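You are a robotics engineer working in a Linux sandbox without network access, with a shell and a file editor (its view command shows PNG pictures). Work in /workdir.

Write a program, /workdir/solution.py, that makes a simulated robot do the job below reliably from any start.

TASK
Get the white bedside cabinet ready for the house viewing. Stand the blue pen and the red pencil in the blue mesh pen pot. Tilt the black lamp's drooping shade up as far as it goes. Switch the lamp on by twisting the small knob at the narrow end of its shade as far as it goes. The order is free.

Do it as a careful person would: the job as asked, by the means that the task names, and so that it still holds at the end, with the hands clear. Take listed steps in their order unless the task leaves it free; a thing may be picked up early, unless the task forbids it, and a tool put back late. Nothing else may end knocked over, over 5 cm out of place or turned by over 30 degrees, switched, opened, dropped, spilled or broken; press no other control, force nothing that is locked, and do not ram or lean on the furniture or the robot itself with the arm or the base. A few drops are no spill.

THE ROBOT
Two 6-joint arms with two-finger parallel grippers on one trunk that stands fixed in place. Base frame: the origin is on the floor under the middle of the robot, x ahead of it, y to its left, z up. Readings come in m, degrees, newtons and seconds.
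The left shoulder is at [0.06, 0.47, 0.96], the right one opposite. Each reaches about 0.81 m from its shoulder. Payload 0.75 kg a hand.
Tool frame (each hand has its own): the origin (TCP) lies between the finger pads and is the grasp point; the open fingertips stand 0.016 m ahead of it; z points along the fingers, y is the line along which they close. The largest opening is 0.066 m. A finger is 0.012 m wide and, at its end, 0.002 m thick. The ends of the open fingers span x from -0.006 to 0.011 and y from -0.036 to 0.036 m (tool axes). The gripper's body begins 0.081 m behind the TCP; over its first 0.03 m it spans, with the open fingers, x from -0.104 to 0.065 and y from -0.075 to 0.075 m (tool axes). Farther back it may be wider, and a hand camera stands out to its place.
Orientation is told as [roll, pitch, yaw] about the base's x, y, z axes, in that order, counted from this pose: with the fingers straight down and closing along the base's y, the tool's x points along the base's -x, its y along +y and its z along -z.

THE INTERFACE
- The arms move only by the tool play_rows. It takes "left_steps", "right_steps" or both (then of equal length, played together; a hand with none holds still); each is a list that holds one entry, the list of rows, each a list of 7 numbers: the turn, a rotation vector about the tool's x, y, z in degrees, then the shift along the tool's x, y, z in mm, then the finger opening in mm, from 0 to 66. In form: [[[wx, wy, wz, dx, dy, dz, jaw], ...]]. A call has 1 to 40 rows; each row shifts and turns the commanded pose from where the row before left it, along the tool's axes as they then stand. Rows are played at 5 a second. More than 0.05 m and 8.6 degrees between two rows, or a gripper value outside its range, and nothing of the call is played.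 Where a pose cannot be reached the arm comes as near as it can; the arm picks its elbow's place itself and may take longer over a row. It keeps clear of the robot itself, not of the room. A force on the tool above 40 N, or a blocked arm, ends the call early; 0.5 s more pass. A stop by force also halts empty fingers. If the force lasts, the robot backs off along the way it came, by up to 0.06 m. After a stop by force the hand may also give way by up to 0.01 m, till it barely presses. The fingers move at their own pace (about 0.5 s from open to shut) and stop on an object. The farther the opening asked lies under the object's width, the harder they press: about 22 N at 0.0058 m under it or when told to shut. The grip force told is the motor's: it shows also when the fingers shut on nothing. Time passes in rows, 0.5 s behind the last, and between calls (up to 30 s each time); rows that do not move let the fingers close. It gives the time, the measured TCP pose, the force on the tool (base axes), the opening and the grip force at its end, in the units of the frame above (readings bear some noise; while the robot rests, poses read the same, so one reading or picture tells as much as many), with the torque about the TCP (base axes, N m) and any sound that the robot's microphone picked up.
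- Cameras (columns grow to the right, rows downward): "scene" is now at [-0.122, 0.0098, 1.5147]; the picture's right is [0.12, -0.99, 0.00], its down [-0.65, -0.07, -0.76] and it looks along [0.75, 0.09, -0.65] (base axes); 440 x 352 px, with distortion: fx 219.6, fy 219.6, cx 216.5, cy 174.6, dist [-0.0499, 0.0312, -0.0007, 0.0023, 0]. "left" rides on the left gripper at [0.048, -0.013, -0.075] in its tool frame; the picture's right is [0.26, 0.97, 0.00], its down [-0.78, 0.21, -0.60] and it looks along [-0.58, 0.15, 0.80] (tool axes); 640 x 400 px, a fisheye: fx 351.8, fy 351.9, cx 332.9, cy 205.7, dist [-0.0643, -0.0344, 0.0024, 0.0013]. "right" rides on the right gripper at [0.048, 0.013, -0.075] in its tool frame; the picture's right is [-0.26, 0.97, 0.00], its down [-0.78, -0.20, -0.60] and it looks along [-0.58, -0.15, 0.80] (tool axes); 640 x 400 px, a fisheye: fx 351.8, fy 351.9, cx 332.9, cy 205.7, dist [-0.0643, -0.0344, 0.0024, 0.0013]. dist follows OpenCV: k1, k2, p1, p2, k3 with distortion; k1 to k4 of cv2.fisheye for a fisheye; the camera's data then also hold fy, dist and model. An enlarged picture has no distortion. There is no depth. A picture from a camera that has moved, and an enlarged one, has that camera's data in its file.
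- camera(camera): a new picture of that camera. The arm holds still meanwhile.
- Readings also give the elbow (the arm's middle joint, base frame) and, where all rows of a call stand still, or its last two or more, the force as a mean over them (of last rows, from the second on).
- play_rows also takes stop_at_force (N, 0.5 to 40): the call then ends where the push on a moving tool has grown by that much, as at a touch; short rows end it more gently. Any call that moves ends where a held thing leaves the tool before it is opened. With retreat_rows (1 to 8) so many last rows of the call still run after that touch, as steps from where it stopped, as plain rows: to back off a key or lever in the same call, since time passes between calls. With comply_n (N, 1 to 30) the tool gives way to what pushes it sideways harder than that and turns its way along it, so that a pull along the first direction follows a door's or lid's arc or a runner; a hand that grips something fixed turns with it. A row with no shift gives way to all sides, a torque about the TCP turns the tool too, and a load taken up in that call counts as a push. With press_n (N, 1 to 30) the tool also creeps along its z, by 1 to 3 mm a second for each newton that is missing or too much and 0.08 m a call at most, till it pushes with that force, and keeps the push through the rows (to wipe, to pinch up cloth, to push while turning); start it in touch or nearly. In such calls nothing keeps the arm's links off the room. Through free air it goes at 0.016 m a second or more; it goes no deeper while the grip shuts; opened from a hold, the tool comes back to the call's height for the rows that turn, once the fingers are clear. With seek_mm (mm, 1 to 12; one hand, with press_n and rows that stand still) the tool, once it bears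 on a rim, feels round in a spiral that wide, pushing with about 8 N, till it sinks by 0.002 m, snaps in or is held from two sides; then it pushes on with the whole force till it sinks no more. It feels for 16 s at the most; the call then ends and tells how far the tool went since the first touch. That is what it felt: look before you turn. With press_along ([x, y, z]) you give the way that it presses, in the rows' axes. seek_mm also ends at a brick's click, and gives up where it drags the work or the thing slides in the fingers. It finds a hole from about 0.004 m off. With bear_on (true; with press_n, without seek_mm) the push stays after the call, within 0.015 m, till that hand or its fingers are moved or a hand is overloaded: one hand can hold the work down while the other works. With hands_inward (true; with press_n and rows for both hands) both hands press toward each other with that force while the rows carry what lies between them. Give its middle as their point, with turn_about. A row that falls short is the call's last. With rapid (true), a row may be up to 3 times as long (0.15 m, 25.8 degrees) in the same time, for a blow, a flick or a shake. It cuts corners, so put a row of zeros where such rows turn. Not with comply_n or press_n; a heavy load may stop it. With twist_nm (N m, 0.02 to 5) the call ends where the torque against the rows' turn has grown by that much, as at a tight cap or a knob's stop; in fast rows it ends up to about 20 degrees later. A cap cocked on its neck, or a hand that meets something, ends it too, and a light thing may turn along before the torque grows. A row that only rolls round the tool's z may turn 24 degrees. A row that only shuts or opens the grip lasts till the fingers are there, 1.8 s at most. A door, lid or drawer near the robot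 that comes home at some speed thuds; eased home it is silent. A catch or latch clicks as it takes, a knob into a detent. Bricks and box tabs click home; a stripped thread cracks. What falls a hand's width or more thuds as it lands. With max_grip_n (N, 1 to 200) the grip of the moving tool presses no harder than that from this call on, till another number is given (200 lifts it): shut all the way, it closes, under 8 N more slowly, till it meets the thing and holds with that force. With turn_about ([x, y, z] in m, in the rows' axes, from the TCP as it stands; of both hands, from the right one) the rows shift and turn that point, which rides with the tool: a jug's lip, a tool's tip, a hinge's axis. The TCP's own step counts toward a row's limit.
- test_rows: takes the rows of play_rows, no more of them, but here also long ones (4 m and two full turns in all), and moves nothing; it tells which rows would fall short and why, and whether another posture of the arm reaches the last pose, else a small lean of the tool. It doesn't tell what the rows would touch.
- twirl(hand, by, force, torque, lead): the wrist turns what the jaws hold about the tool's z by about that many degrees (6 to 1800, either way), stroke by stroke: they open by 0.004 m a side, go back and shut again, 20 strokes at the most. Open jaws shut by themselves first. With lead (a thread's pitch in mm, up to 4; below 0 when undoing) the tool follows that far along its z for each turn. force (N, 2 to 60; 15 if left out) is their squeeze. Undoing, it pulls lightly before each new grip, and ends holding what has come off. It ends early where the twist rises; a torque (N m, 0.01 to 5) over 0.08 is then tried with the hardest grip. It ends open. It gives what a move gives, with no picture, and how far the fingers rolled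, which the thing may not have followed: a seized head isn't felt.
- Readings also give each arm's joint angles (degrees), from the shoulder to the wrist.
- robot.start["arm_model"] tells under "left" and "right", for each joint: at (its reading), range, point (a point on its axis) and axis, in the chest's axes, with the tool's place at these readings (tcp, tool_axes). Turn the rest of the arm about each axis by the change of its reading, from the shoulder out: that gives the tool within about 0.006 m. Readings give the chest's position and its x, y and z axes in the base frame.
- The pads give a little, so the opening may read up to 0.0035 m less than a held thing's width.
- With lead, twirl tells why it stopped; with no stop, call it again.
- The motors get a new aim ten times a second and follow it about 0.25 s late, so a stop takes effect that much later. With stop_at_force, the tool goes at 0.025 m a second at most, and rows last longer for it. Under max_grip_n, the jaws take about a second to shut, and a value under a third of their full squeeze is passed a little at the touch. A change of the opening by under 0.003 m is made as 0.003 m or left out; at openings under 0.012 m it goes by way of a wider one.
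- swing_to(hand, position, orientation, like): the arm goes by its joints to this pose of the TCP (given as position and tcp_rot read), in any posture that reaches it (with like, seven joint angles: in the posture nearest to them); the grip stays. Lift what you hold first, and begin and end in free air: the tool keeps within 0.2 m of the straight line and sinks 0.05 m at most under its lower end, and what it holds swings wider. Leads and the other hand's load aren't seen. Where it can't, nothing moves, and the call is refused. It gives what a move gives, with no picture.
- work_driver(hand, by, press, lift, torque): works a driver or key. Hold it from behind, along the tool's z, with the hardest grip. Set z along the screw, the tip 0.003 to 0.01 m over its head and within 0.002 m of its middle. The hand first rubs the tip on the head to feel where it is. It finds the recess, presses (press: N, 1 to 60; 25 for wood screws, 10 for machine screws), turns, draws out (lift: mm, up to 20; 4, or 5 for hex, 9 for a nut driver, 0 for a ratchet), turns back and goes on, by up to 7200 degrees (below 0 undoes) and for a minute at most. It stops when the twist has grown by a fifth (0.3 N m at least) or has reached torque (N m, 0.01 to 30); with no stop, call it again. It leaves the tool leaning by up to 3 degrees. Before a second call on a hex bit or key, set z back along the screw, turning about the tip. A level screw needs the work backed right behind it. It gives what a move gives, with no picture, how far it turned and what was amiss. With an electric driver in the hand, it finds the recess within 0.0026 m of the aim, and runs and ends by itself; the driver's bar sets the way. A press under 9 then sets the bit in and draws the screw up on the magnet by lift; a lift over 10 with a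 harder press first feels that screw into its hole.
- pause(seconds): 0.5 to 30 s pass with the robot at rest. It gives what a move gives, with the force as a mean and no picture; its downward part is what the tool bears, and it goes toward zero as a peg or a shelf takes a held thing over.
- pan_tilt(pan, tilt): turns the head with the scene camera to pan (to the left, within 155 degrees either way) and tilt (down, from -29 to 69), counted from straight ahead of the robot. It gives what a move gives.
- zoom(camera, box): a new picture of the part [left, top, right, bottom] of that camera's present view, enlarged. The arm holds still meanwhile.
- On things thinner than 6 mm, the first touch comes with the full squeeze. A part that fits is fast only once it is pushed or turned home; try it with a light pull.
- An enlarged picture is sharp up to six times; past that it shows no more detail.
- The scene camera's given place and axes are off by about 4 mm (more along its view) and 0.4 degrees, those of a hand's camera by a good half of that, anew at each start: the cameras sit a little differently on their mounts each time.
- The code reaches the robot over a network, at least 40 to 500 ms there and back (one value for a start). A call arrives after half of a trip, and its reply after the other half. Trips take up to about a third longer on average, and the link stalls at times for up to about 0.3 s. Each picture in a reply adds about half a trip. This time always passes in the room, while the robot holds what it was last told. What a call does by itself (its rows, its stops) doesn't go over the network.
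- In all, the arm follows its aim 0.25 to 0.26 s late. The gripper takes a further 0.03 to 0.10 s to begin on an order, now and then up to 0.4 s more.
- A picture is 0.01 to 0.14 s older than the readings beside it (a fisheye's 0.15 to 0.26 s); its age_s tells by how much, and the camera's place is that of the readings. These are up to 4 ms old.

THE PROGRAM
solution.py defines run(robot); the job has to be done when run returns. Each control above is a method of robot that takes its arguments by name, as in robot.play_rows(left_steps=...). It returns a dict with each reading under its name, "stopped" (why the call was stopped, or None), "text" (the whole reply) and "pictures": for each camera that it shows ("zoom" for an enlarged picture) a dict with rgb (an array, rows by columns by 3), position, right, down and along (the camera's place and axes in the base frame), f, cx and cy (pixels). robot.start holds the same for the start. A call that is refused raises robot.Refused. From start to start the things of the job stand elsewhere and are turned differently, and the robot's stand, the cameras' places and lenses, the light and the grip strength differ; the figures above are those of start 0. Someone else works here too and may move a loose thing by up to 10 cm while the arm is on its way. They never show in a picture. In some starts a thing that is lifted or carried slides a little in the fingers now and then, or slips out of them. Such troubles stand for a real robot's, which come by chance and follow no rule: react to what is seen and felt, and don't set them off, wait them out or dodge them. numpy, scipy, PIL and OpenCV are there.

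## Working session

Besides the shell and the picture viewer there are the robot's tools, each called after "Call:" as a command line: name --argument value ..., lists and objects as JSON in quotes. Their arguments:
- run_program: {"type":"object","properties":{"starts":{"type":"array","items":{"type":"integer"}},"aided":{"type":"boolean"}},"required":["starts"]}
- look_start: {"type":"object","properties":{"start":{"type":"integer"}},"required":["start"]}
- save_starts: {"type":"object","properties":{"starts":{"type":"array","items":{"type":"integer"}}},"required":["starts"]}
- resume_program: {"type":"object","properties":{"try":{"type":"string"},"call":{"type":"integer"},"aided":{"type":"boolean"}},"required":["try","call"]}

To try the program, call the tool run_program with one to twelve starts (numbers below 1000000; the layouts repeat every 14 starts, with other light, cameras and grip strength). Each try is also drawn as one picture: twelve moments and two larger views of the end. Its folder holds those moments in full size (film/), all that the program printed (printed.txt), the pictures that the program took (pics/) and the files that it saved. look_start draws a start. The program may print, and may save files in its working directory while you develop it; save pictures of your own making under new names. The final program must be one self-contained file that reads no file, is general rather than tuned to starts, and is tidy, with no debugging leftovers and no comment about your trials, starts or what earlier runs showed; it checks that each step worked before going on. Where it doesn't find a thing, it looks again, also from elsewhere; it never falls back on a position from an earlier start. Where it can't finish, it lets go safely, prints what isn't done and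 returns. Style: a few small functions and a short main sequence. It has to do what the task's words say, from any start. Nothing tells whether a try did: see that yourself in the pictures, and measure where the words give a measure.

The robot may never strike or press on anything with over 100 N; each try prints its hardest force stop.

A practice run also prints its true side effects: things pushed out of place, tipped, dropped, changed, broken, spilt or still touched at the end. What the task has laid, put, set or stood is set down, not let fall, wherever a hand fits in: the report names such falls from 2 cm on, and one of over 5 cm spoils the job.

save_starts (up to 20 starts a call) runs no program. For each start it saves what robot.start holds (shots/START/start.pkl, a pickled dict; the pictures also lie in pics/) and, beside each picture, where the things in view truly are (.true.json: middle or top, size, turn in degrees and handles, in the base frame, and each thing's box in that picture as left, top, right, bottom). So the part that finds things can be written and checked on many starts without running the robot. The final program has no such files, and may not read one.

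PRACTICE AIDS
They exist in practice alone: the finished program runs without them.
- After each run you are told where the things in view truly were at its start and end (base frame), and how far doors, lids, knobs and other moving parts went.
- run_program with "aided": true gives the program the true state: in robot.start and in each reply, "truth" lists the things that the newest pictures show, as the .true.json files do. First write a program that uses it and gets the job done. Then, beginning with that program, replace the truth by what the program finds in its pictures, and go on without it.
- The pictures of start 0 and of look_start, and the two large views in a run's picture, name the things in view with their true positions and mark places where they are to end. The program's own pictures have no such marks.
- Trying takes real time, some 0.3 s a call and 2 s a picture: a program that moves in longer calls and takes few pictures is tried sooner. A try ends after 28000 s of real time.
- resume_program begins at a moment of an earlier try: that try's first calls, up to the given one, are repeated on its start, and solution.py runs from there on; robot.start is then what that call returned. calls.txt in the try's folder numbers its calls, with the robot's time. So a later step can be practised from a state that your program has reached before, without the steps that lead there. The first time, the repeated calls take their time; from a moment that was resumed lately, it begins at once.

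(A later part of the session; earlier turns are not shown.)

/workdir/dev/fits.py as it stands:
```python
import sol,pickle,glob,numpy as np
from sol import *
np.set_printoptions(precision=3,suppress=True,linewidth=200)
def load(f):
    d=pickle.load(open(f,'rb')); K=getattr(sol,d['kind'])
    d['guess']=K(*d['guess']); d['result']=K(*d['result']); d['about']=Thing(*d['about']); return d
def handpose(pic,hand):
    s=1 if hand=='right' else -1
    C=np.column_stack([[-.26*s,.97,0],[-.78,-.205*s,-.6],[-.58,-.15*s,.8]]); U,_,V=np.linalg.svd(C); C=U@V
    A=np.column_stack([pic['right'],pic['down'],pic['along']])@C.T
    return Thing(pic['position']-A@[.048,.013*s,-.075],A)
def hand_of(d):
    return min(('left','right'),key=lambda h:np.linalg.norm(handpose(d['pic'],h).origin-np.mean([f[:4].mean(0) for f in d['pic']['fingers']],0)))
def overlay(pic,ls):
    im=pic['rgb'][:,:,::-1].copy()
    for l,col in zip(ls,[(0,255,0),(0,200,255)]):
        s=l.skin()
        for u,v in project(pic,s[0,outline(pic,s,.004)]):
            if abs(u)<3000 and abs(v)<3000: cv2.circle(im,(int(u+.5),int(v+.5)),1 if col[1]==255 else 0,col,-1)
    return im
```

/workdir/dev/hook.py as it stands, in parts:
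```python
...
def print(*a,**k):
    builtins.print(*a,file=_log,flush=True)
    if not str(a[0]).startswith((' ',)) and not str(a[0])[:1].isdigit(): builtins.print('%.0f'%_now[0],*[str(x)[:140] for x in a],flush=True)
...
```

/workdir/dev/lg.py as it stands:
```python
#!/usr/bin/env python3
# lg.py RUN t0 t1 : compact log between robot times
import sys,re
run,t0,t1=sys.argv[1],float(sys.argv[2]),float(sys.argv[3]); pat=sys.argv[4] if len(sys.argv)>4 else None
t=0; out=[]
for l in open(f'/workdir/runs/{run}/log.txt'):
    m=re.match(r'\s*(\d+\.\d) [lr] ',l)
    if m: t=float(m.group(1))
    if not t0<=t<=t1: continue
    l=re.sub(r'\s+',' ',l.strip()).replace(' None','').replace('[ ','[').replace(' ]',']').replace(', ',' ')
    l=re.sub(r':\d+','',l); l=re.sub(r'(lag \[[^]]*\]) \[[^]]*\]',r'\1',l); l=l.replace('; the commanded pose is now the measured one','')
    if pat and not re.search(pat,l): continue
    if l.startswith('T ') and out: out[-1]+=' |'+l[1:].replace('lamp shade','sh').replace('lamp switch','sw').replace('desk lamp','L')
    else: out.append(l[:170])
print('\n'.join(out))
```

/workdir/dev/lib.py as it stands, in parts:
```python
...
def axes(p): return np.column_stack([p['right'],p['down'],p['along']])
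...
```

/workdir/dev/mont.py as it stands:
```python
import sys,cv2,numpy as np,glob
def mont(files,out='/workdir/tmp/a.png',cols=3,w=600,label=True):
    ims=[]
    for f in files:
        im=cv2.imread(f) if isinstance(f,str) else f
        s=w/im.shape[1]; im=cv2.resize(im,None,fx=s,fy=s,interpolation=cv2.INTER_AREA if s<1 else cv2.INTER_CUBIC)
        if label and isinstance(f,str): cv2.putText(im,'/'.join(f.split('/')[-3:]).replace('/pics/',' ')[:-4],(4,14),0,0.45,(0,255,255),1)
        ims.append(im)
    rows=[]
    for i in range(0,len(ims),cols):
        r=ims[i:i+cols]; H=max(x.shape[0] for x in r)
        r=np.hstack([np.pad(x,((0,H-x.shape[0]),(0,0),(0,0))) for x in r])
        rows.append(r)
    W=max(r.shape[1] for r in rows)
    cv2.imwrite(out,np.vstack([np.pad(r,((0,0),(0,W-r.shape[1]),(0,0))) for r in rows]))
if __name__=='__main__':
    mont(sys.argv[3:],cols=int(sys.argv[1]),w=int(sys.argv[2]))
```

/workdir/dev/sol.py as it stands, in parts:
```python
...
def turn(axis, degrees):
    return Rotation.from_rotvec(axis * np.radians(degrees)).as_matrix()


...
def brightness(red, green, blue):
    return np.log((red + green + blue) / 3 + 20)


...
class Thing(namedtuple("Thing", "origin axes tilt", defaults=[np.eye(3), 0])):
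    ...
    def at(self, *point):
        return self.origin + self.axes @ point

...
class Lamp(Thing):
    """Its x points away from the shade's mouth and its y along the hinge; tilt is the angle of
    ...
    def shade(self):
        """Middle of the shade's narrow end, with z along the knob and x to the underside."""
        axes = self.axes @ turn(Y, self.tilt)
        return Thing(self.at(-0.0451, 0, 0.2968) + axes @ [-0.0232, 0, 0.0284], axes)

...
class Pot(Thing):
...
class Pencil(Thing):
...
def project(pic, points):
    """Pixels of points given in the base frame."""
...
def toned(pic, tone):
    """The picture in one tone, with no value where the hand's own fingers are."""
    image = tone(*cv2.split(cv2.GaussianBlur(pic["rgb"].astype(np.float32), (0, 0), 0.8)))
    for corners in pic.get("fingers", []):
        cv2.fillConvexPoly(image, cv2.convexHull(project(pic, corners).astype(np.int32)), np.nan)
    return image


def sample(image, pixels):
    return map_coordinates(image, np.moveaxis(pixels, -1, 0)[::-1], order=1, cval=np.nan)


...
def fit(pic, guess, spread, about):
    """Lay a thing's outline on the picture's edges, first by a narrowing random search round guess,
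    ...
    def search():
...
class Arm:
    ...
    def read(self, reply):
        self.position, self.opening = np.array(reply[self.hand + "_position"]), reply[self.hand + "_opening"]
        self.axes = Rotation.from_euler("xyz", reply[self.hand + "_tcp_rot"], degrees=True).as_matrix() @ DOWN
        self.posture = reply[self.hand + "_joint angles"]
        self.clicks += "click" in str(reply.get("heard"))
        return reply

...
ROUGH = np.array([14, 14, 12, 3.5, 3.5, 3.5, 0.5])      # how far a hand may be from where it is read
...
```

```bash
cd /workdir/dev; cat > sm.py <<'EOF'
#!/usr/bin/env python3
# summary of runs
import sys,re,glob
for run in sys.argv[1:]:
  for d in sorted(glob.glob(f'/workdir/runs/{run}*')):
    L=open(d+'/log.txt').read().split('\n'); o=[]
    sq=lambda s:re.sub(r'\s+',' ',s).replace('[ ','[').replace(' ]',']').strip()
    for l in L:
        if re.match(r'\s+(KNOB|MISS)',l): o.append(sq(l).replace('KNOB ','K').replace('MISS ','M'))
        if 'TOUCH' in l: o.append('T'+sq(l).split()[-1][:-1])
        if 'FAILED' in l: o.append(sq(l)[:70])
    sh={}
    for l in L:
        m=re.search(r'FIT \d+ (\w+) share ([\d.]+)',l)
        if m: sh.setdefault(m.group(1),[]).append(float(m.group(2)))
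    lamp=[sq(l)[12:] for l in L if 'T desk lamp' in l]
    print(d.split('/')[-1],' '.join(o),'| min share',{k:sorted(v)[:2] for k,v in sh.items()},'| lamp',lamp[-1:] )
EOF
python3 sm.py 019; grep -h "CHOOSE" ../runs/019_start*/log.txt | sed 's/joints.*//' | sed 's/  */ /g' | awk '{print}' | grep -v "(0\.[23]" | cut -c1-80 | paste - - 
```

```text
019_start0 T2.1 M[1.6 0. 0.3] T0.6 M[0.6 1.5 0.2] K[-1.7 -0.2 -0.4] K[0.6 0.2 -0.7] K[-0.7 0.2 -0.6] | min share {'Lamp': [0.69, 0.74], 'Pot': [0.8, 0.83], 'Pen': [0.56, 0.58], 'Pencil': [0.6, 0.8]} | lamp ['[0.466, -0.092, 0.871] None -87.0 0']
019_start1 T0.6 M[5.5 0.9 0.6] T3.5 M[0.6 3.5 0.2] K[-0.2 0.6 0.4] K[0.7 -0.2 -0.4] | min share {'Lamp': [0.75, 0.81], 'Pot': [0.76, 0.79], 'Pen': [0.53, 0.58], 'Pencil': [0.74, 0.78]} | lamp ['[0.473, -0.038, 0.871] None -86.0 0']
019_start10 T0.6 M[4.9 2.4 2.] T0.7 M[2.5 0.8 0.7] K[0.8 -0.7 0.] K[-0.3 0.3 -0.2] | min share {'Lamp': [0.73, 0.82], 'Pot': [0.56, 0.74], 'Pen': [0.66, 0.8], 'Pencil': [0.77, 0.77]} | lamp ['[0.471, -0.091, 0.871] None -90.0 0']
019_start2 FAILED: the right hand does not see the lamp where it was T-0.4 M[0.6 1.1 0.2] T5.1 M[11.8 1. 5.1] T0.5 M[14.8 2.9 7.4] T0.4 M[19.3 6. 10.6] K[-1.3 -0.1 -1.1] K[1.1 0.8 -1.3] | min share {'Lamp': [0.34, 0.8], 'Pot': [0.88, 0.88], 'Pen': [0.81, 0.81], 'Pencil': [0.76, 0.79]} | lamp ['[0.523, -0.089, 0.871] None -86.0 0']
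019_start3 T-0.1 M[2.4 1.7 0.5] T2.7 M[3.7 1.9 1.9] FAILED: stopped in row 1 (left hand): the force on the tool passed its T2.5 M[4.4 0.5 2.3] K[-0.1 0.6 -0.2] K[0.2 0.2 -0.2] | min share {'Lamp': [0.74, 0.76], 'Pot': [0.73, 0.8], 'Pen': [0.61, 0.66], 'Pencil': [0.66, 0.68]} | lamp ['[0.469, -0.09, 0.871] None -87.0 0']
019_start7 T2.6 M[0. 0.8 0.] FAILED: the left hand does not see the pencil where it was T3.7 M[3.1 0.3 1.2] K[-1.2 -1.1 1.3] K[-0.8 0.8 -0.2] | min share {'Lamp': [0.72, 0.82], 'Pot': [0.74, 0.75], 'Pen': [0.75, 0.78], 'Pencil': [0.0, 0.52]} | lamp ['[0.468, -0.042, 0.871] None -87.0 0']
 CHOOSE (-15, 15) cost 1.7 gaps [0.034 0.026] 	 CHOOSE (-10, 10) cost 25.4 gaps [ 0.042 0.003 -0.001] 
 CHOOSE (-1, 76, -8) cost 1.3 gaps [0.052 0.03 0.025] 	 CHOOSE (-60,) cost 8.8 gaps [0.05 0.027 0.015] 
 CHOOSE (1, 69, 0) cost 0.1 gaps [0.039 0.062 0.035] 	 CHOOSE (-60,) cost 8.2 gaps [0.028 0.025 0.013] 
 CHOOSE (-5, 30) cost 2.2 gaps [0.024 0.026] 	 CHOOSE (-10, 10) cost 25.7 gaps [ 0.042 0.003 -0.001] 
 CHOOSE (-1, 76, 0) cost 0.3 gaps [0.036 0.04 0.029] 	 CHOOSE (-90,) cost 7.4 gaps [0.05 0.027 0.015] 
 CHOOSE (-1, 69, 0) cost 0.1 gaps [0.055 0.063 0.034] 	 CHOOSE (-90,) cost 7.7 gaps [0.049 0.025 0.013] 
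 CHOOSE (-15, 23) cost 1.7 gaps [0.039 0.026] 	 CHOOSE (-10, 10) cost 25.4 gaps [ 0.043 0.004 -0.001] 
 CHOOSE (1, 62, 0) cost 0.1 gaps [0.054 0.048 0.035] 	 CHOOSE (-90,) cost 7.1 gaps [0.041 0.027 0.015] 
 CHOOSE (-1, 76, 0) cost 0.2 gaps [0.039 0.037 0.035] 	 CHOOSE (-75,) cost 8.0 gaps [0.045 0.025 0.012] 
 CHOOSE (-15, 30) cost 1.8 gaps [0.032 0.026] 	 CHOOSE (-15, 30) cost 2.0 gaps [0.027 0.026] 
 CHOOSE (-10, 10) cost 25.5 gaps [ 0.043 0.004 -0.001] 	 CHOOSE (1, 69, 0) cost 0.1 gaps [0.047 0.058 0.035] 
 CHOOSE (-75,) cost 8.1 gaps [0.046 0.027 0.015] 	 CHOOSE (1, 55, 0) cost 2.5 gaps [0.043 0.029 0.019] 
 CHOOSE (-60,) cost 9.8 gaps [0.043 0.025 0.013] 	 CHOOSE (-15, 23) cost 1.6 gaps [0.038 0.026] 
 CHOOSE (-10, 10) cost 25.4 gaps [ 0.043 0.003 -0.001] 	 CHOOSE (-1, 76, 0) cost 0.2 gaps [0.05 0.036 0.032] 
 CHOOSE (-90,) cost 7.9 gaps [0.05 0.027 0.015] 	 CHOOSE (-1, 62, 0) cost 0.2 gaps [0.037 0.039 0.034] 
 CHOOSE (-1, 62, 0) cost 0.2 gaps [0.037 0.039 0.034] 	 CHOOSE (-90,) cost 8.2 gaps [0.049 0.025 0.013] 
 CHOOSE (-5, 30) cost 1.8 gaps [0.032 0.026] 	 CHOOSE (-10, 10) cost 25.6 gaps [ 0.043 0.003 -0.001] 
 CHOOSE (-1, 62, 0) cost 0.1 gaps [0.097 0.066 0.035] 	 CHOOSE (-105,) cost 34.3 gaps [0.001 0.008 0.015] 
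 CHOOSE (-1, 62, 0) cost 0.1 gaps [0.066 0.058 0.034] 	 CHOOSE (1, 62, 0) cost 0.1 gaps [0.076 0.064 0.034] 
 CHOOSE (-60,) cost 33.8 gaps [-0.001 0.003 0.013] 	
```

```bash
cd /workdir/dev; python3 lg.py 019_start2 0 1000 "Pencil|MISS|touch_down" | head -32 | cut -c1-200; n=$(grep -A1 "TOUCH Pencil" ../runs/019_start2/log.txt | grep -o "FIT [0-9]*" | cut -d' ' -f2 | tr '\n' ' '); echo $n; set -- $n; python3 mont.py 3 560 ../runs/019_start2/fit03.png ../runs/019_start2/fit04.png ../runs/019_start2/fit$(($1-1)).png ../runs/019_start2/fit$1.png ../runs/019_start2/fit$2.png ../runs/019_start2/fit$3.png
```

```text
186.5 l move<touch_down [0.3334 0.1937 0.7479] lag [4. -3.5 2.7] F [-4.4 5.6 6.2] o 0.0359 q [55 32 112 -30 40 112]
187.6 l move<touch_down [0.3365 0.1917 0.7483] lag [5. -5. 5.1] F [-5.1 6.1 4.3] o 0.0359 q [55 33 112 -31 40 114]
191.2 l press<touch_down [0.3375 0.191 0.7382] lag [4. -4.3 15.2] F [-5.2 5.7 7.8] o 0.0366 q [55 34 112 -32 38 115]
MISS [0.6 1.1 0.2]
FIT 35 Pencil share 0.85 at [0.5543 0.0989 0.7236] moved mm [2.3 -1.1 -0.4] rot [0.1 0.3 -0.2] z [-0.977 0.211 0.006]
FIT 39 Pencil share 1.00 at [0.557 0.1128 0.7231] moved mm [2.7 13.8 -5.5] rot [0.8 2.7 1.7] z [0.982 -0.182 -0.055]
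FIT 40 Pencil share 0.98 at [0.522 0.1301 0.7144] moved mm [-34.9 17.3 -8.7] rot [1.8 7.9 2.4] z [0.971 -0.137 -0.194]
288.7 l move<touch_down [0.4745 0.138 0.7389] lag [5.8 -2. 5.9] F [-10.8 9.7 3.7] o 0.0359 q [44 44 90 -28 30 58]
289.8 l move<touch_down [0.4799 0.137 0.7435] lag [6.3 -3.1 7.2] F [-6.6 4.8 4.1] o 0.0359 q [43 44 89 -27 30 57]
293.5 l press<touch_down [0.4816 0.1366 0.7379] lag [4.6 -2.7 12.8] F [-6.4 4.9 8.6] o 0.0355 q [43 45 89 -28 29 58]
TOUCH Pencil (1 55 0) [1.3 0.6 5.1]
FIT 41 Pencil share 0.91 at [0.5111 0.1308 0.7213] moved mm [-10.9 0.7 1.8] rot [0.8 -2.6 -1.1] z [0.977 -0.152 -0.152]
MISS [11.8 1. 5.1]
295.6 l move<touch_down [0.4721 0.1413 0.7386] lag [-3.4 -3.9 11.2] F [13.2 -10.1 -5.2] o 0.0359 q [44 44 93 -36 27 66]
296.8 l move<touch_down [0.4646 0.1379 0.7421] lag [0.8 -4.4 19.] F [10.6 -10.7 -10.9] o 0.0359 q [45 42 94 -35 27 65]
297.9 l move<touch_down [0.4659 0.136 0.7486] lag [3.6 -3. 20.2] F [8.3 -10.5 -8.9] o 0.0359 q [45 42 94 -35 27 65]
299.0 l move<touch_down [0.4674 0.1382 0.7487] lag [5. -3.8 21.3] F [4.5 -5.8 -8.3] o 0.0359 q [45 42 94 -34 27 64]
302.6 l press<touch_down [0.4739 0.1344 0.7383] lag [-1.5 -0. 31.7] F [-9.6 9.0 9.7] o 0.036 q [45 44 94 -40 24 70]
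TOUCH Pencil (1 55 0) [5.2 -3. 0.5]
FIT 42 Pencil share 0.90 at [0.501 0.1327 0.7235] moved mm [-10.1 1.9 1.7] rot [-2.3 -2.3 -0.2] z [0.981 -0.161 -0.105]
MISS [14.8 2.9 7.4]
305.0 l move<touch_down [0.4613 0.1414 0.7384] lag [-3.3 -1.6 11.6] F [12.1 -9.5 -6.8] o 0.0359 q [46 42 98 -46 24 76]
306.2 l move<touch_down [0.4538 0.1426 0.7429] lag [0.9 -4.4 18.6] F [10.4 -11.6 -9.2] o 0.0359 q [46 41 99 -46 24 77]
307.3 l move<touch_down [0.4535 0.1409 0.7473] lag [5.5 -5.6 21.3] F [2.4 -1.7 -7.0] o 0.0359 q [46 40 99 -45 24 76]
308.4 l move<touch_down [0.4568 0.1396 0.7497] lag [6.7 -5.4 21.6] F [-3.2 2.3 -5.8] o 0.0359 q [46 40 99 -45 24 76]
312.1 l press<touch_down [0.4644 0.1332 0.7384] lag [-0.9 1. 32.9] F [-11.1 9.2 13.1] o 0.036 q [46 43 98 -52 22 83]
TOUCH Pencil (1 55 0) [6.4 -6.6 0.4]
FIT 43 Pencil share 1.00 at [0.4872 0.1349 0.7252] moved mm [-13.8 2.2 1.3] rot [-6.9 -1.7 -0.3] z [0.983 -0.175 -0.056]
MISS [19.3 6. 10.6]
FIT 46 Pencil share 0.80 at [0.5783 0.1788 0.9397] moved mm [-2. -7. -5.] rot [3.9 1. -3.] z [-0.062 0.156 -0.986]
FIT 47 Pencil share 0.81 at [0.578 0.1797 0.9462] moved mm [-0.4 0.9 6.5] rot [-0.2 -0.2 0.] z [-0.058 0.153 -0.987]
FIT 48 Pencil share 0.81 at [0.5752 0.178 0.942] moved mm [-2.8 -1.7 -4.2] rot [0.2 0.1 -0.2] z [-0.058 0.157 -0.986]
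41 42 43
```

View /workdir/tmp/a.png

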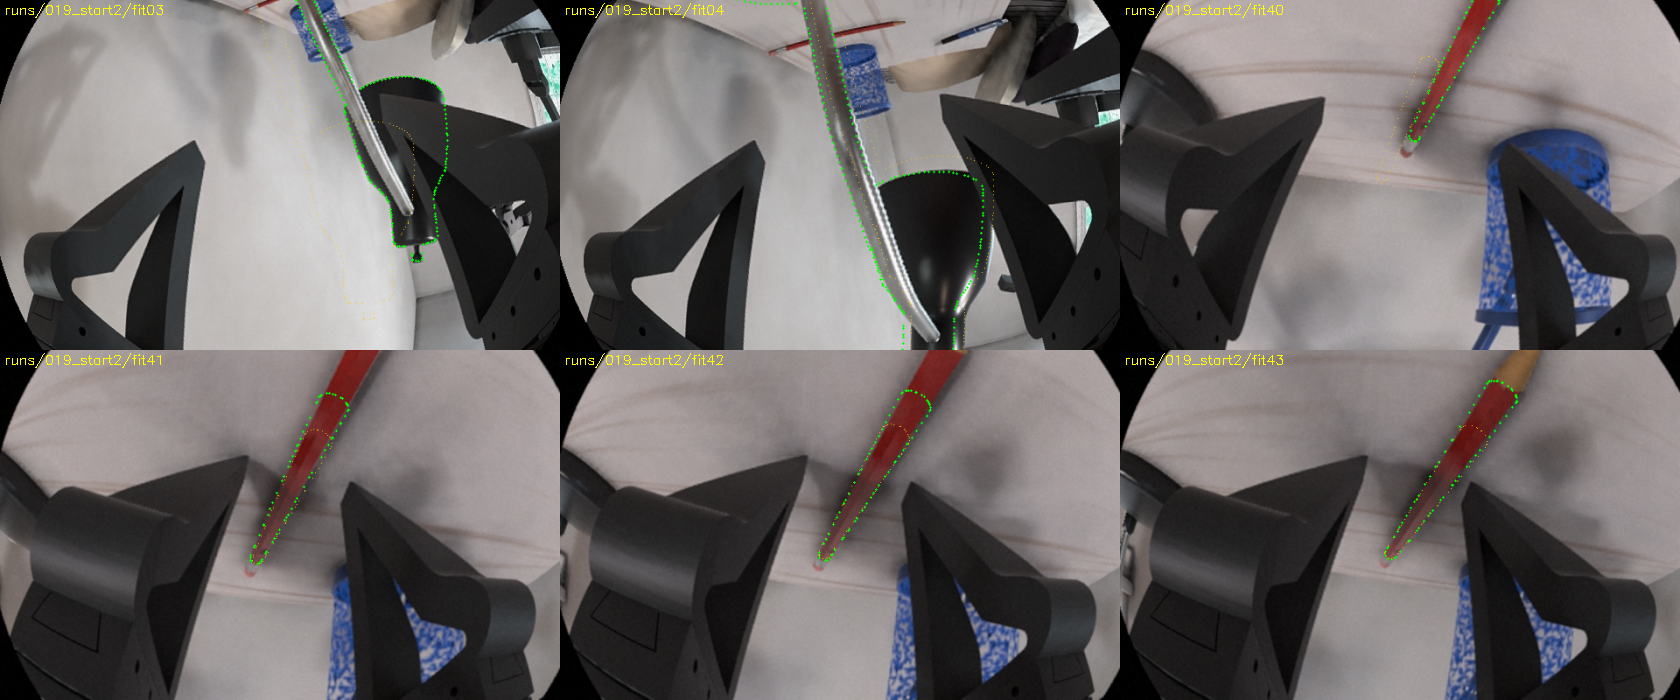

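```bash
cd /workdir/dev; grep "T pencil " ../runs/019_start2/log.txt | head -5; cat > t20.py <<'EOF'
from fits import *
import sys,re
for run in sorted(glob.glob('../runs/01[79]_*')):
    for n in ('03','04'):
        d=load(f'{run}/fit{n}.pkl')
        if d['kind']!='Lamp' or d['pic']['camera']!='right': continue
        o=[]
        for k in ((1,) if n=='03' else (3,2,1.5)):
            r=[fit(d['pic'],d['guess'],ROUGH/k,d['about']) for _ in range(3)]
            P=np.array([t.at(.03,0,.145)-d['guess'].at(.03,0,.145) for t,s in r])*1000
            o.append(f"/{k}: {[round(float(s),2) for t,s in r]} {P.mean(0).round(0)}±{P.std(0).max():.0f}")
        print(run[8:],n,*o)
EOF
python3 t20.py
```

```text
     T pencil [0.559, 0.108, 0.724] None 168.0 0
     T pencil [0.489, 0.131, 0.724] None 167.0 0
     T pencil [0.49, 0.128, 0.725] None 169.0 26
     T pencil [0.451, 0.14, 0.765] None 169.0 23
     T pencil [0.454, 0.135, 0.785] None 168.0 24
017_start0 03 /1: [0.82, 0.81, 0.82] [-23.   2.  11.]±0
017_start0 04 /3: [0.68, 0.7, 0.67] [ 3.  0. -1.]±0 /2: [0.65, 0.65, 0.65] [ 3. -0. -1.]±0 /1.5: [0.67, 0.67, 0.67] [ 3.  0. -2.]±0
017_start3 03 /1: [0.76, 0.78, 0.78] [-2. -7. 13.]±0
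017_start3 04 /3: [0.77, 0.77, 0.77] [-2. -3.  1.]±0 /2: [0.76, 0.76, 0.76] [-2. -4.  1.]±0 /1.5: [0.8, 0.8, 0.8] [-2. -4.  1.]±0
017_start5 03 /1: [0.84, 0.84, 0.84] [-18.   7. -10.]±0
017_start5 04 /3: [0.78, 0.74, 0.74] [0. 1. 6.]±0 /2: [0.75, 0.75, 0.75] [0. 0. 6.]±0 /1.5: [0.7, 0.7, 0.7] [0. 0. 6.]±0
019_start0 03 /1: [0.87, 0.88, 0.87] [-22.   4.  14.]±0
019_start0 04 /3: [0.69, 0.69, 0.69] [ 3.  1. -1.]±0 /2: [0.68, 0.68, 0.68] [ 3.  1. -2.]±0 /1.5: [0.67, 0.67, 0.67] [ 3.  1. -2.]±0
019_start1 03 /1: [0.74, 0.75, 0.74] [-3.  3.  4.]±0
019_start1 04 /3: [0.98, 0.98, 0.99] [-1.  1.  0.]±0 /2: [0.96, 0.96, 0.96] [-1.  2. -0.]±0 /1.5: [0.97, 0.97, 0.97] [-1.  2. -0.]±0
019_start10 03 /1: [0.71, 0.72, 0.71] [10.  4. 13.]±0
019_start10 04 /3: [0.82, 0.82, 0.82] [-3. -5. -0.]±0 /2: [0.81, 0.81, 0.81] [-3. -6. -0.]±0 /1.5: [0.82, 0.82, 0.82] [-3. -6.  0.]±0
019_start2 03 /1: [0.87, 0.84, 0.87] [-24.  23. -18.]±0
019_start2 04 /3: [0.35, 0.33, 0.33] [ 4. 12. 10.]±0 /2: [0.33, 0.33, 0.34] [ 4. 13. 12.]±0 /1.5: [0.32, 0.32, 0.33] [ 4. 12. 14.]±0
019_start3 03 /1: [0.76, 0.77, 0.76] [ 0. -2. 13.]±0
019_start3 04 /3: [0.74, 0.74, 0.74] [-3. -3.  0.]±0 /2: [0.78, 0.78, 0.78] [-3. -4.  1.]±0 /1.5: [0.78, 0.78, 0.78] [-3. -4.  1.]±0
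019_start7 03 /1: [0.74, 0.73, 0.74] [-9. -3.  7.]±0
019_start7 04 /3: [0.97, 0.96, 0.96] [ 1.  3. -2.]±0 /2: [0.97, 0.97, 0.97] [ 1.  4. -2.]±0 /1.5: [0.97, 0.97, 0.97] [ 1.  4. -3.]±0
```

```bash
cd /workdir/dev; cat > t21.py <<'EOF'
from fits import *
from mont import mont
d=load('../runs/019_start2/fit04.pkl'); p=d['pic']
ims=[overlay(p,[d['guess']]), overlay(p,[d['result']])]
im=toned(p,brightness); v=np.nan_to_num((im-3)/2.6*255).clip(0,255).astype(np.uint8); ims.append(cv2.cvtColor(v,cv2.COLOR_GRAY2BGR))
for n in ('05','06','07','08'):
    e=load(f'../runs/019_start2/fit{n}.pkl'); print(n,e['kind'],e['pic'].get('camera'),e['share'],e['result'].origin,Rotation.from_matrix(e['result'].axes@e['guess'].axes.T).as_rotvec(degrees=True))
ims.append(overlay(e['pic'],[e['result'],e['guess']]))
mont(ims,cols=2,w=800)
EOF
python3 t21.py
```

```text
05 Lamp None 0.9884057971014493 [ 0.51  -0.104  0.715] [-0.042  0.286  0.7  ]
06 Pot None 0.9397590361445783 [0.562 0.194 0.72 ] [-0.291  0.058  0.   ]
07 Lamp right 0.8907563025210085 [ 0.496 -0.102  0.695] [-6.912 -5.195  7.523]
08 Lamp right 0.8 [ 0.498 -0.098  0.703] [ 1.939 -0.357  0.12 ]
```

View /workdir/tmp/a.png

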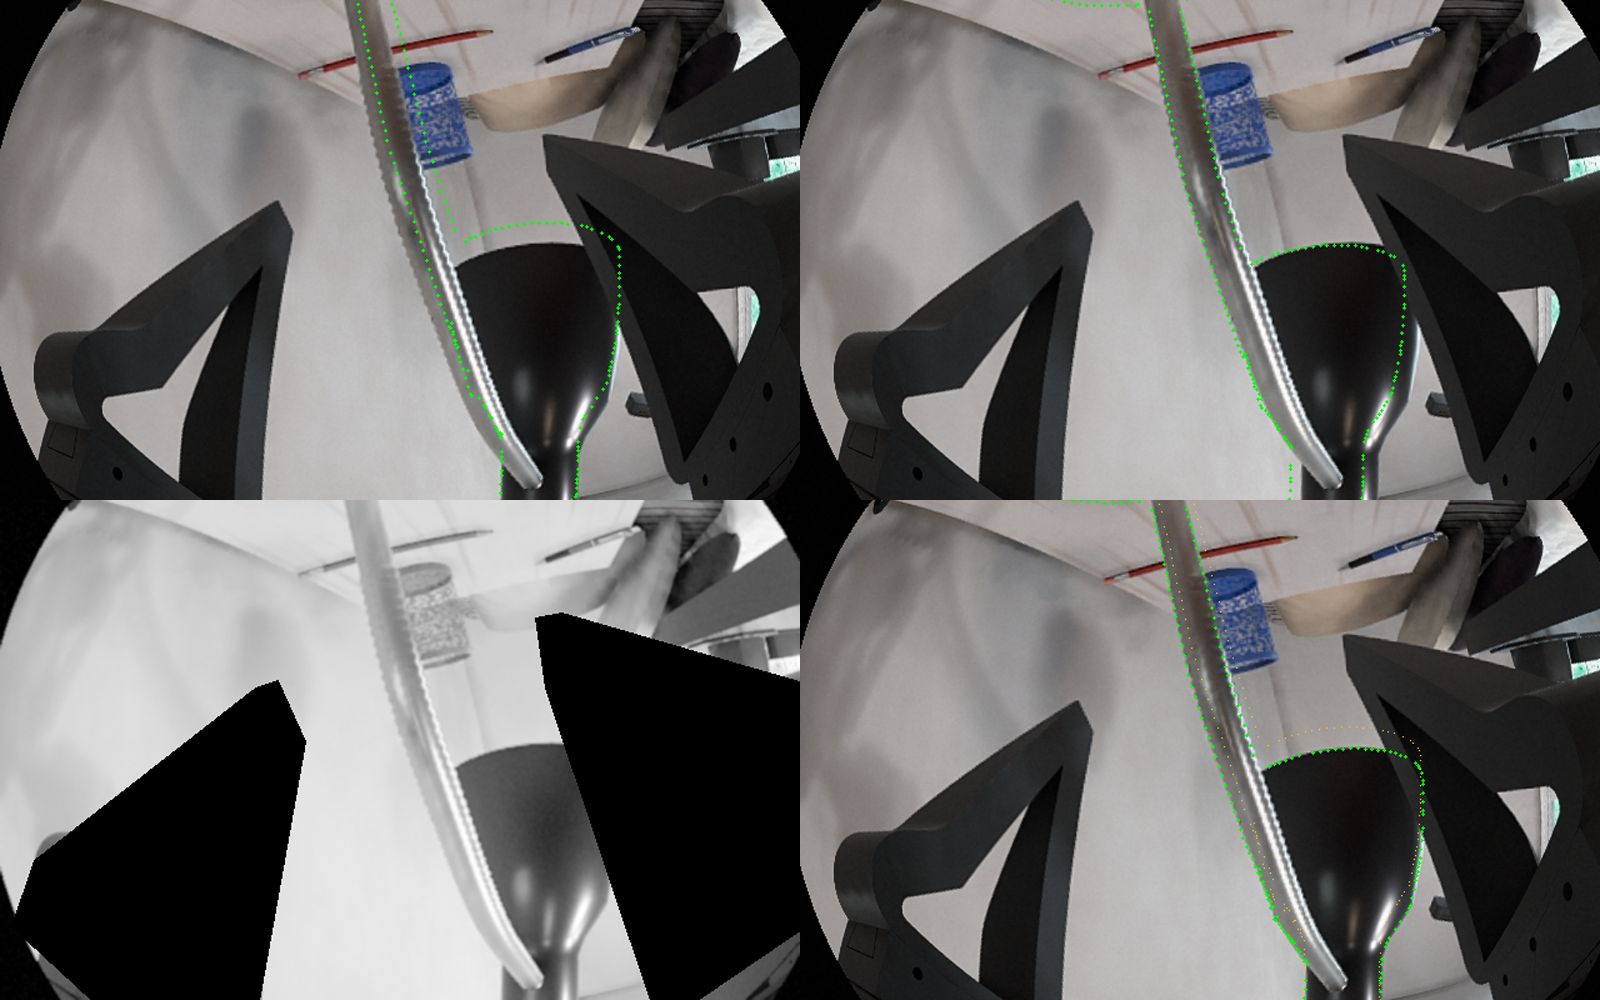

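```bash
cd /workdir/dev; nproc; cat > t22.py <<'EOF'
from fits import *
import sys,re
from multiprocessing import Pool
def matt(k):
    return staticmethod(lambda r,g,b: cv2.morphologyEx(brightness(r,g,b),cv2.MORPH_OPEN,cv2.getStructuringElement(cv2.MORPH_ELLIPSE,(k,k))) if k else brightness(r,g,b))
def job(f):
    d=load(f)
    if d['kind']!='Lamp': return
    o=[]
    for k in (0,9,15):
        Lamp.tone=matt(k); t,s=fit(d['pic'],d['guess'],d['spread'],d['about']); o.append((s,t))
    return f,d['pic'].get('camera','head'),o
if __name__=='__main__':
    cv2.setNumThreads(1)
    files=sorted(glob.glob('../runs/019_*/fit*.pkl'))
    R=[r for r in Pool(4).map(job,files) if r]
    for cam in ('head','left','right'):
        S=np.array([[s for s,t in o] for f,c,o in R if c==cam]); print(cam,len(S),'mean',S.mean(0),'min',S.min(0))
        D=np.array([[np.linalg.norm(t.shade().at(0,0,.013)-o[0][1].shade().at(0,0,.013))*1000 for s,t in o] for f,c,o in R if c==cam]); print('  knob diff median',np.median(D,0),'max',D.max(0))
    for f,c,o in R:
        if min(s for s,t in o)<.66: print(f,c,[round(float(s),2) for s,t in o])
    for run in sorted(glob.glob('../runs/019_*')):
        print(run[8:],[[round(float(t.tilt-62.2),1) for s,t in o] for f,c,o in R if c=='head' and f.startswith(run+'/')][::3])
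EOF
OMP_NUM_THREADS=1 python3 t22.py
```

```text
2
head 75 mean [0.942 0.924 0.917] min [0.853 0.855 0.861]
  knob diff median [0.    0.483 0.62 ] max [0.    2.553 2.196]
left 6 mean [0.959 0.954 0.959] min [0.86  0.862 0.875]
  knob diff median [0.    0.081 0.23 ] max [0.    0.381 0.463]
right 45 mean [0.821 0.834 0.821] min [0.33  0.661 0.689]
  knob diff median [0.    0.223 0.183] max [ 0.    21.914 21.725]
../runs/019_start2/fit04.pkl right [0.33, 0.78, 0.79]
../runs/019_start2/fit08.pkl right [0.4, 0.79, 0.81]
019_start0 [[-27.9, -27.9, -27.9], [33.8, 34.2, 33.9], [33.9, 34.2, 34.0], [32.8, 33.7, 32.5]]
019_start1 [[-27.9, -27.8, -27.8], [35.0, 35.0, 35.0], [35.0, 35.0, 35.0], [34.7, 34.7, 34.7]]
019_start10 [[-27.7, -27.7, -27.7], [35.8, 35.8, 35.8], [35.8, 35.8, 35.8], [35.0, 35.1, 35.1]]
019_start2 [[-27.9, -27.8, -27.8], [34.1, 34.6, 34.5], [33.7, 33.6, 33.8], [33.0, 32.8, 33.5], [33.0, 33.1, 33.7]]
019_start3 [[-27.8, -27.8, -27.8], [33.5, 33.4, 34.1], [33.5, 34.2, 34.3], [33.5, 34.3, 33.6], [33.3, 33.3, 34.1]]
019_start7 [[-27.7, -27.6, -27.7], [35.1, 36.6, 36.7], [36.6, 36.6, 36.6], [36.3, 36.3, 36.3], [34.9, 34.7, 34.8]]
```

```bash
cd /workdir/dev; cat > t23.py <<'EOF'
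from fits import *
from mont import mont
ims=[]
for f in sorted(glob.glob('../runs/019_*/mouth[12]*.pkl')):
    p=pickle.load(open(f,'rb')); L=Lamp(*p['lamp']); c=project(p,L.shade().at(0,0,-.149)); g=p['rgb'].min(2)
    v,u=np.mgrid[:400,:640]; near=np.hypot(u-c[0],v-c[1])<90
    r=.058*p['f']/np.linalg.norm(L.shade().at(0,0,-.149)-p['position'])
    print(f[8:],'r %.0f'%r,[round(((g>t)&near).sum()/(np.pi*r*r),2) for t in (200,220,235,245)],np.percentile(g[near],[50,90,99]))
    im=p['rgb'][:,:,::-1].copy(); cv2.circle(im,tuple(int(x) for x in c),90,(0,255,0)); ims.append(im[40:360,160:520])
mont(ims[::2]+ims[1::2],cols=6,w=270)
EOF
python3 t23.py
```

```text
019_start0/mouth1_0.pkl r 63 [np.float64(0.0), np.float64(0.0), np.float64(0.0), np.float64(0.0)] [144. 164. 170.]
019_start0/mouth2_1.pkl r 63 [np.float64(0.82), np.float64(0.8), np.float64(0.79), np.float64(0.77)] [177. 255. 255.]
019_start1/mouth1_0.pkl r 74 [np.float64(0.03), np.float64(0.01), np.float64(0.01), np.float64(0.01)] [137. 193. 203.]
019_start1/mouth2_1.pkl r 74 [np.float64(1.01), np.float64(0.82), np.float64(0.82), np.float64(0.81)] [251. 255. 255.]
019_start10/mouth1_0.pkl r 65 [np.float64(0.16), np.float64(0.1), np.float64(0.07), np.float64(0.05)] [124. 198. 252.]
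019_start10/mouth2_1.pkl r 65 [np.float64(1.05), np.float64(0.89), np.float64(0.83), np.float64(0.82)] [209. 255. 255.]
019_start2/mouth1_0.pkl r 56 [np.float64(0.0), np.float64(0.0), np.float64(0.0), np.float64(0.0)] [134. 171. 177.]
019_start2/mouth2_1.pkl r 56 [np.float64(0.8), np.float64(0.0), np.float64(0.0), np.float64(0.0)] [154. 215. 217.]
019_start3/mouth1_0.pkl r 64 [np.float64(0.0), np.float64(0.0), np.float64(0.0), np.float64(0.0)] [114. 160. 167.]
019_start3/mouth2_1.pkl r 63 [np.float64(0.86), np.float64(0.85), np.float64(0.84), np.float64(0.82)] [187. 255. 255.]
019_start7/mouth1_0.pkl r 77 [np.float64(0.1), np.float64(0.0), np.float64(0.0), np.float64(0.0)] [145. 199. 204.]
019_start7/mouth2_1.pkl r 76 [np.float64(1.17), np.float64(0.71), np.float64(0.69), np.float64(0.69)] [223. 255. 255.]
```

View /workdir/tmp/a.png

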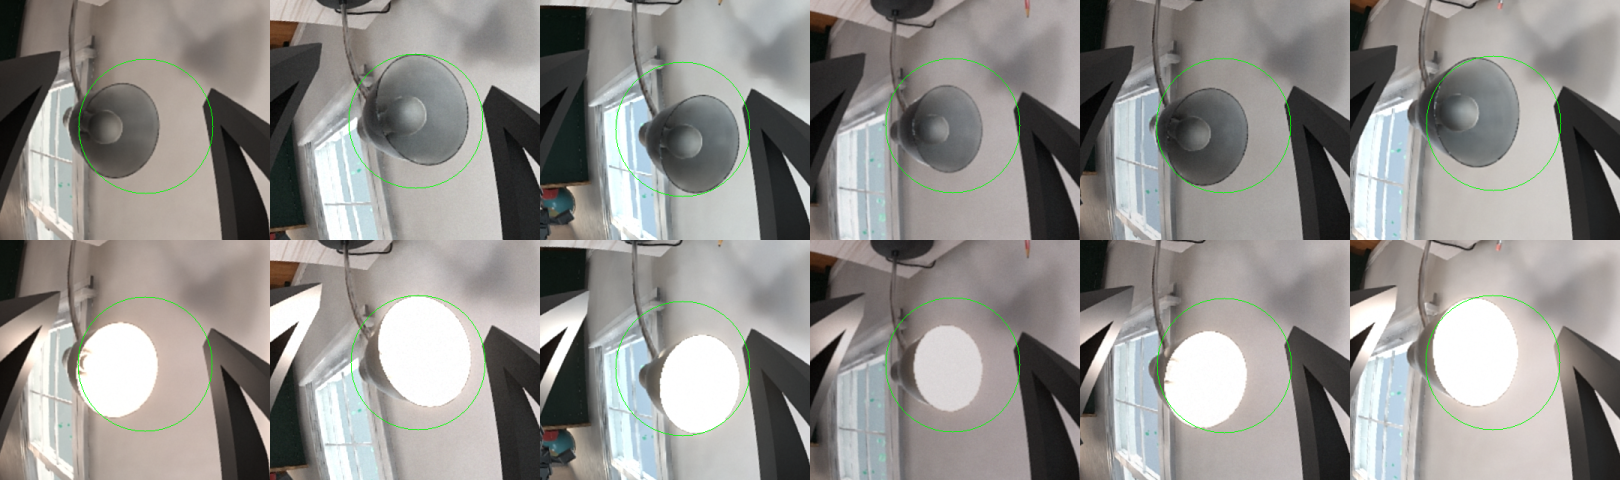

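```bash
cd /workdir/dev; cat > potdata.py <<'EOF'
from fits import *
import re
def potdata(pat):
    """head pot pictures at surveys with the true contents"""
    out=[]
    for run in sorted(glob.glob(f'../runs/{pat}')):
        if not glob.glob(run+'/log.txt'): continue
        L=open(run+'/log.txt').read().split('\n'); state=0; seen=set()
        for i,l in enumerate(L):
            if 'grip<set_down' in l and 'set_down' in l and any('FLOOR' in x for x in L[max(0,i-25):i]): state+=1
            m=re.search(r'FIT (\d+) Pot',l)
            if m and state not in seen and any('Lamp share' in x for x in L[max(0,i-4):i]):
                d=load(f'{run}/fit{m.group(1)}.pkl')
                if 'fisheye'==d['pic'].get('model'): continue
                seen.add(state); out.append((run[8:],state,d['pic'],d['result']))
    return out
if __name__=='__main__':
    from mont import mont
    D=potdata('019_*'); ims=[]
    for s in (1,2):
      for run,state,p,pot in D:
        if state==s:
            c=project(p,pot.at(0,0,.08)).astype(int); ims.append(p['rgb'][max(0,c[1]-150):c[1]+150,max(0,c[0]-130):c[0]+130,::-1].copy())
    print([(r,s) for r,s,_,_ in D],D[0][2]['rgb'].shape)
    mont(ims,cols=6,w=290)
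EOF
python3 potdata.py
```

```text
[('019_start0', 0), ('019_start1', 0), ('019_start10', 0), ('019_start2', 0), ('019_start3', 0), ('019_start7', 0)] (351, 440, 3)Traceback (most recent call last):
  File "/workdir/dev/potdata.py", line 25, in <module>
    mont(ims,cols=6,w=290)
    ~~~~^^^^^^^^^^^^^^^^^^
  File "/workdir/dev/mont.py", line 14, in mont
    W=max(r.shape[1] for r in rows)
ValueError: max() iterable argument is empty
```

View /workdir/tmp/a.png

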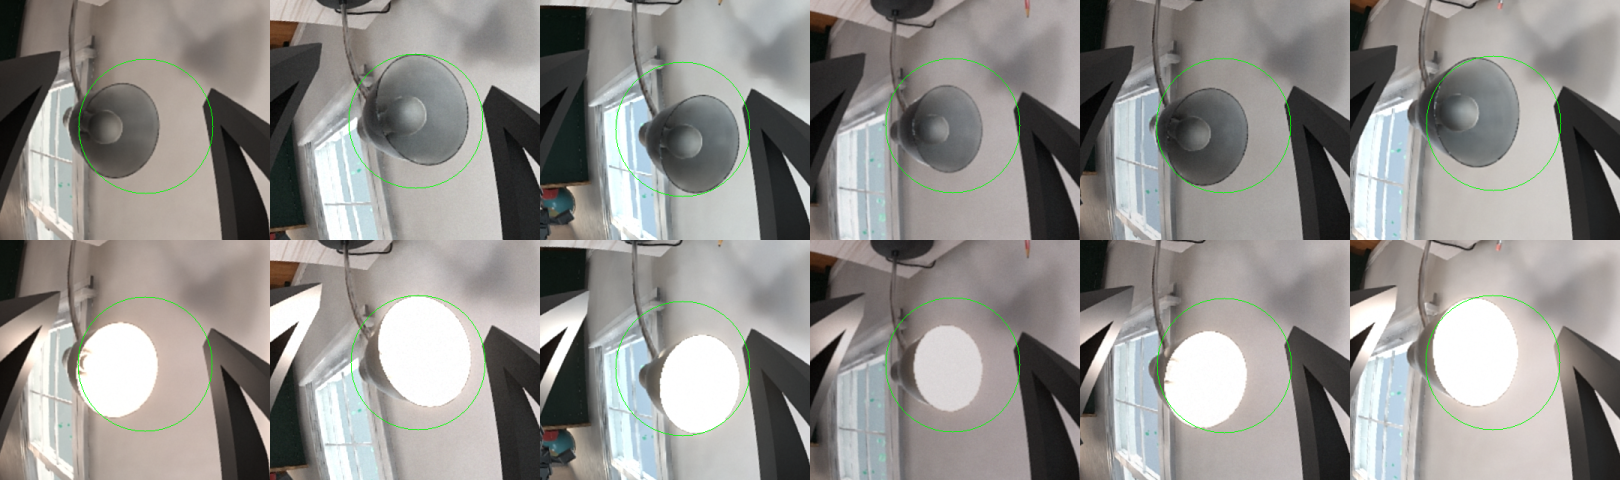

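```bash
cd /workdir/dev; sed -i "s/if 'grip<set_down' in l and 'set_down' in l and/if re.search(r'grip:\\\\d+<set_down',l) and/" potdata.py; grep -n "set_down" potdata.py; python3 potdata.py
```

```text
10:            if re.search(r'grip:\d+<set_down',l) and any('FLOOR' in x for x in L[max(0,i-25):i]): state+=1
[('019_start0', 0), ('019_start0', 1), ('019_start0', 2), ('019_start1', 0), ('019_start1', 1), ('019_start1', 2), ('019_start10', 0), ('019_start10', 1), ('019_start10', 2), ('019_start2', 0), ('019_start2', 1), ('019_start2', 2), ('019_start3', 0), ('019_start3', 1), ('019_start3', 2), ('019_start7', 0), ('019_start7', 1), ('019_start7', 2)] (351, 440, 3)
```

View /workdir/tmp/a.png

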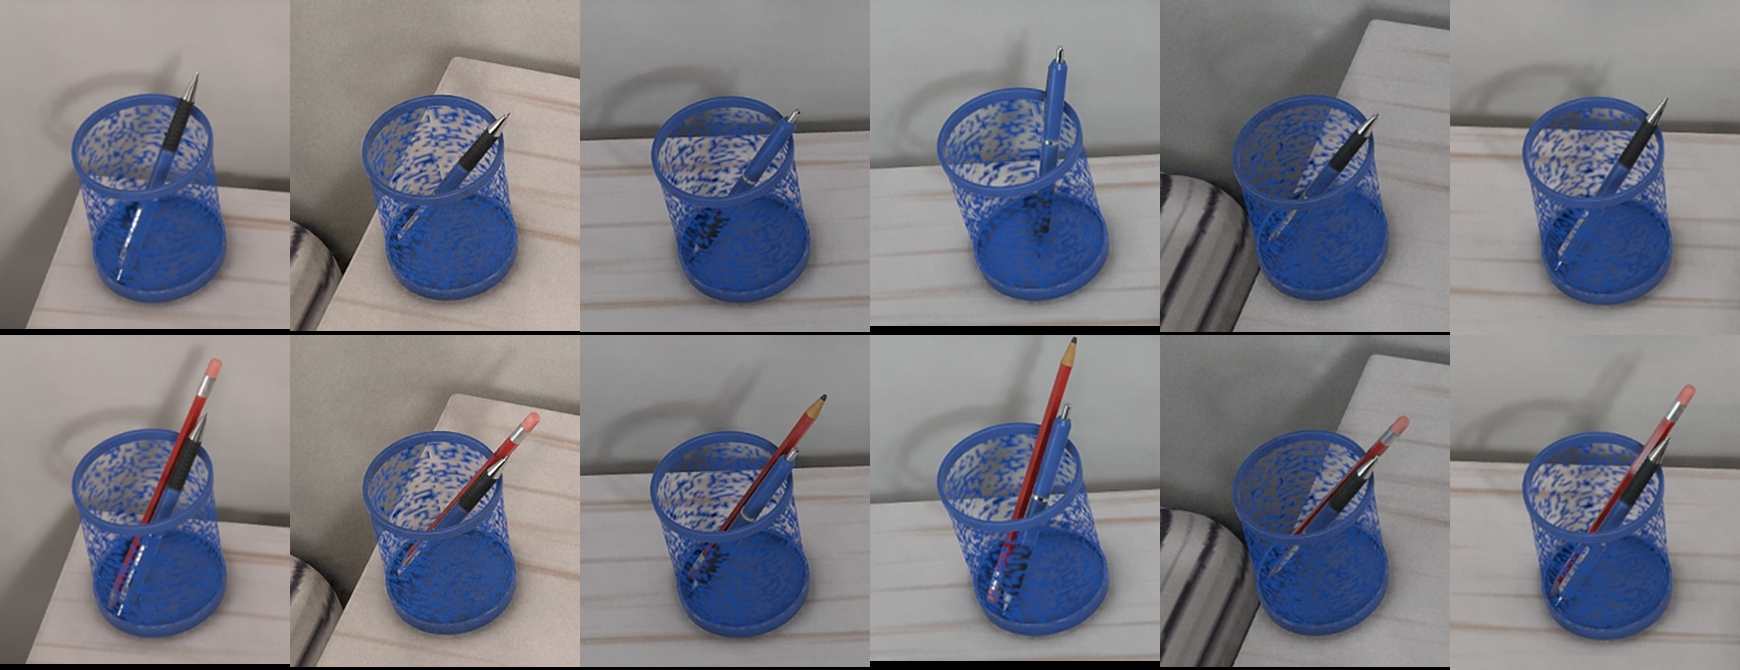

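```bash
cd /workdir/dev; cat > t24.py <<'EOF'
from potdata import *
D=potdata('01[79]_*')
def bars(pic,pot,half=.013,R=.034):
    # short bars in the plane of the mouth
    mid=np.mgrid[-.03:.031:.002,-.03:.031:.002,:1].reshape(3,-1).T
    strip=np.mgrid[-half:half+.0001:.001,-.002:.0021:.002,:1].reshape(3,-1).T
    P=np.vstack([mid[:,None]+strip@turn(Z,a).T for a in range(0,180,8)])
    P=P[np.linalg.norm(P,axis=2).max(1)<R]
    return project(pic,pot.at(0,0,Pot.HEIGHT)+P)
def dark_red(r,g,b): return np.log(r+20)
for run,state,p,pot in D:
    px=bars(p,pot); red=sample(toned(p,not_red),px); blue=sample(toned(p,not_blue),px); dr=sample(toned(p,dark_red),px)
    rough=np.abs(np.diff(dr.reshape(len(px),-1,3),axis=1)).mean((1,2))
    isred=(red<-.15).mean(1)
    rough2=np.percentile(np.abs(np.diff(dr.reshape(len(px),-1,3),axis=1)),75,axis=(1,2))
    ok=isred<.1
    rb=np.abs(np.diff(blue.reshape(len(px),-1,3),axis=1)).mean((1,2))
    print(run,state,'red %.2f'%isred.max(),'smooth %.2f'%(rough[ok].min()/np.median(rough)),'%.2f'%(rough2[ok].min()/np.median(rough2)),'blue smooth %.2f'%(rb[ok].min()/np.median(rb)), 'dark %.2f'%((np.percentile(dr,90,axis=1)).min()-np.percentile(dr,3)))
EOF
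python3 t24.py | sort -k2,2 -s
```

```text
017_start0 0 red 0.00 smooth 0.49 0.47 blue smooth 0.54 dark 0.28
017_start3 0 red 0.00 smooth 0.41 0.42 blue smooth 0.42 dark 0.26
017_start5 0 red 0.00 smooth 0.45 0.39 blue smooth 0.49 dark 0.62
019_start0 0 red 0.00 smooth 0.48 0.46 blue smooth 0.54 dark 0.28
019_start1 0 red 0.00 smooth 0.36 0.32 blue smooth 0.29 dark 0.45
019_start10 0 red 0.00 smooth 0.40 0.38 blue smooth 0.21 dark 0.18
019_start2 0 red 0.00 smooth 0.45 0.37 blue smooth 0.50 dark 0.43
019_start3 0 red 0.00 smooth 0.42 0.42 blue smooth 0.41 dark 0.26
019_start7 0 red 0.00 smooth 0.12 0.11 blue smooth 0.08 dark -0.10
017_start0 1 red 0.00 smooth 0.20 0.21 blue smooth 0.01 dark 0.09
017_start3 1 red 0.00 smooth 0.10 0.11 blue smooth 0.01 dark 0.07
017_start5 1 red 0.00 smooth 0.16 0.16 blue smooth 0.00 dark 0.11
019_start0 1 red 0.00 smooth 0.26 0.24 blue smooth 0.00 dark 0.11
019_start1 1 red 0.00 smooth 0.20 0.19 blue smooth 0.04 dark 0.08
019_start10 1 red 0.00 smooth 0.08 0.08 blue smooth 0.00 dark 0.18
019_start2 1 red 0.00 smooth 0.14 0.10 blue smooth 0.02 dark 0.23
019_start3 1 red 0.00 smooth 0.29 0.26 blue smooth 0.23 dark 0.09
019_start7 1 red 0.00 smooth 0.14 0.16 blue smooth 0.06 dark 0.05
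017_start0 2 red 1.00 smooth 0.23 0.21 blue smooth 0.00 dark 0.08
017_start3 2 red 0.64 smooth 0.15 0.14 blue smooth 0.05 dark 0.01
017_start5 2 red 1.00 smooth 0.16 0.15 blue smooth 0.03 dark 0.09
019_start0 2 red 1.00 smooth 0.23 0.23 blue smooth 0.00 dark 0.05
019_start1 2 red 0.73 smooth 0.23 0.21 blue smooth 0.00 dark 0.04
019_start10 2 red 0.74 smooth 0.07 0.07 blue smooth 0.00 dark 0.15
019_start2 2 red 1.00 smooth 0.07 0.06 blue smooth 0.00 dark 0.13
019_start3 2 red 0.65 smooth 0.36 0.32 blue smooth 0.06 dark 0.07
019_start7 2 red 0.90 smooth 0.16 0.17 blue smooth 0.00 dark 0.05
```

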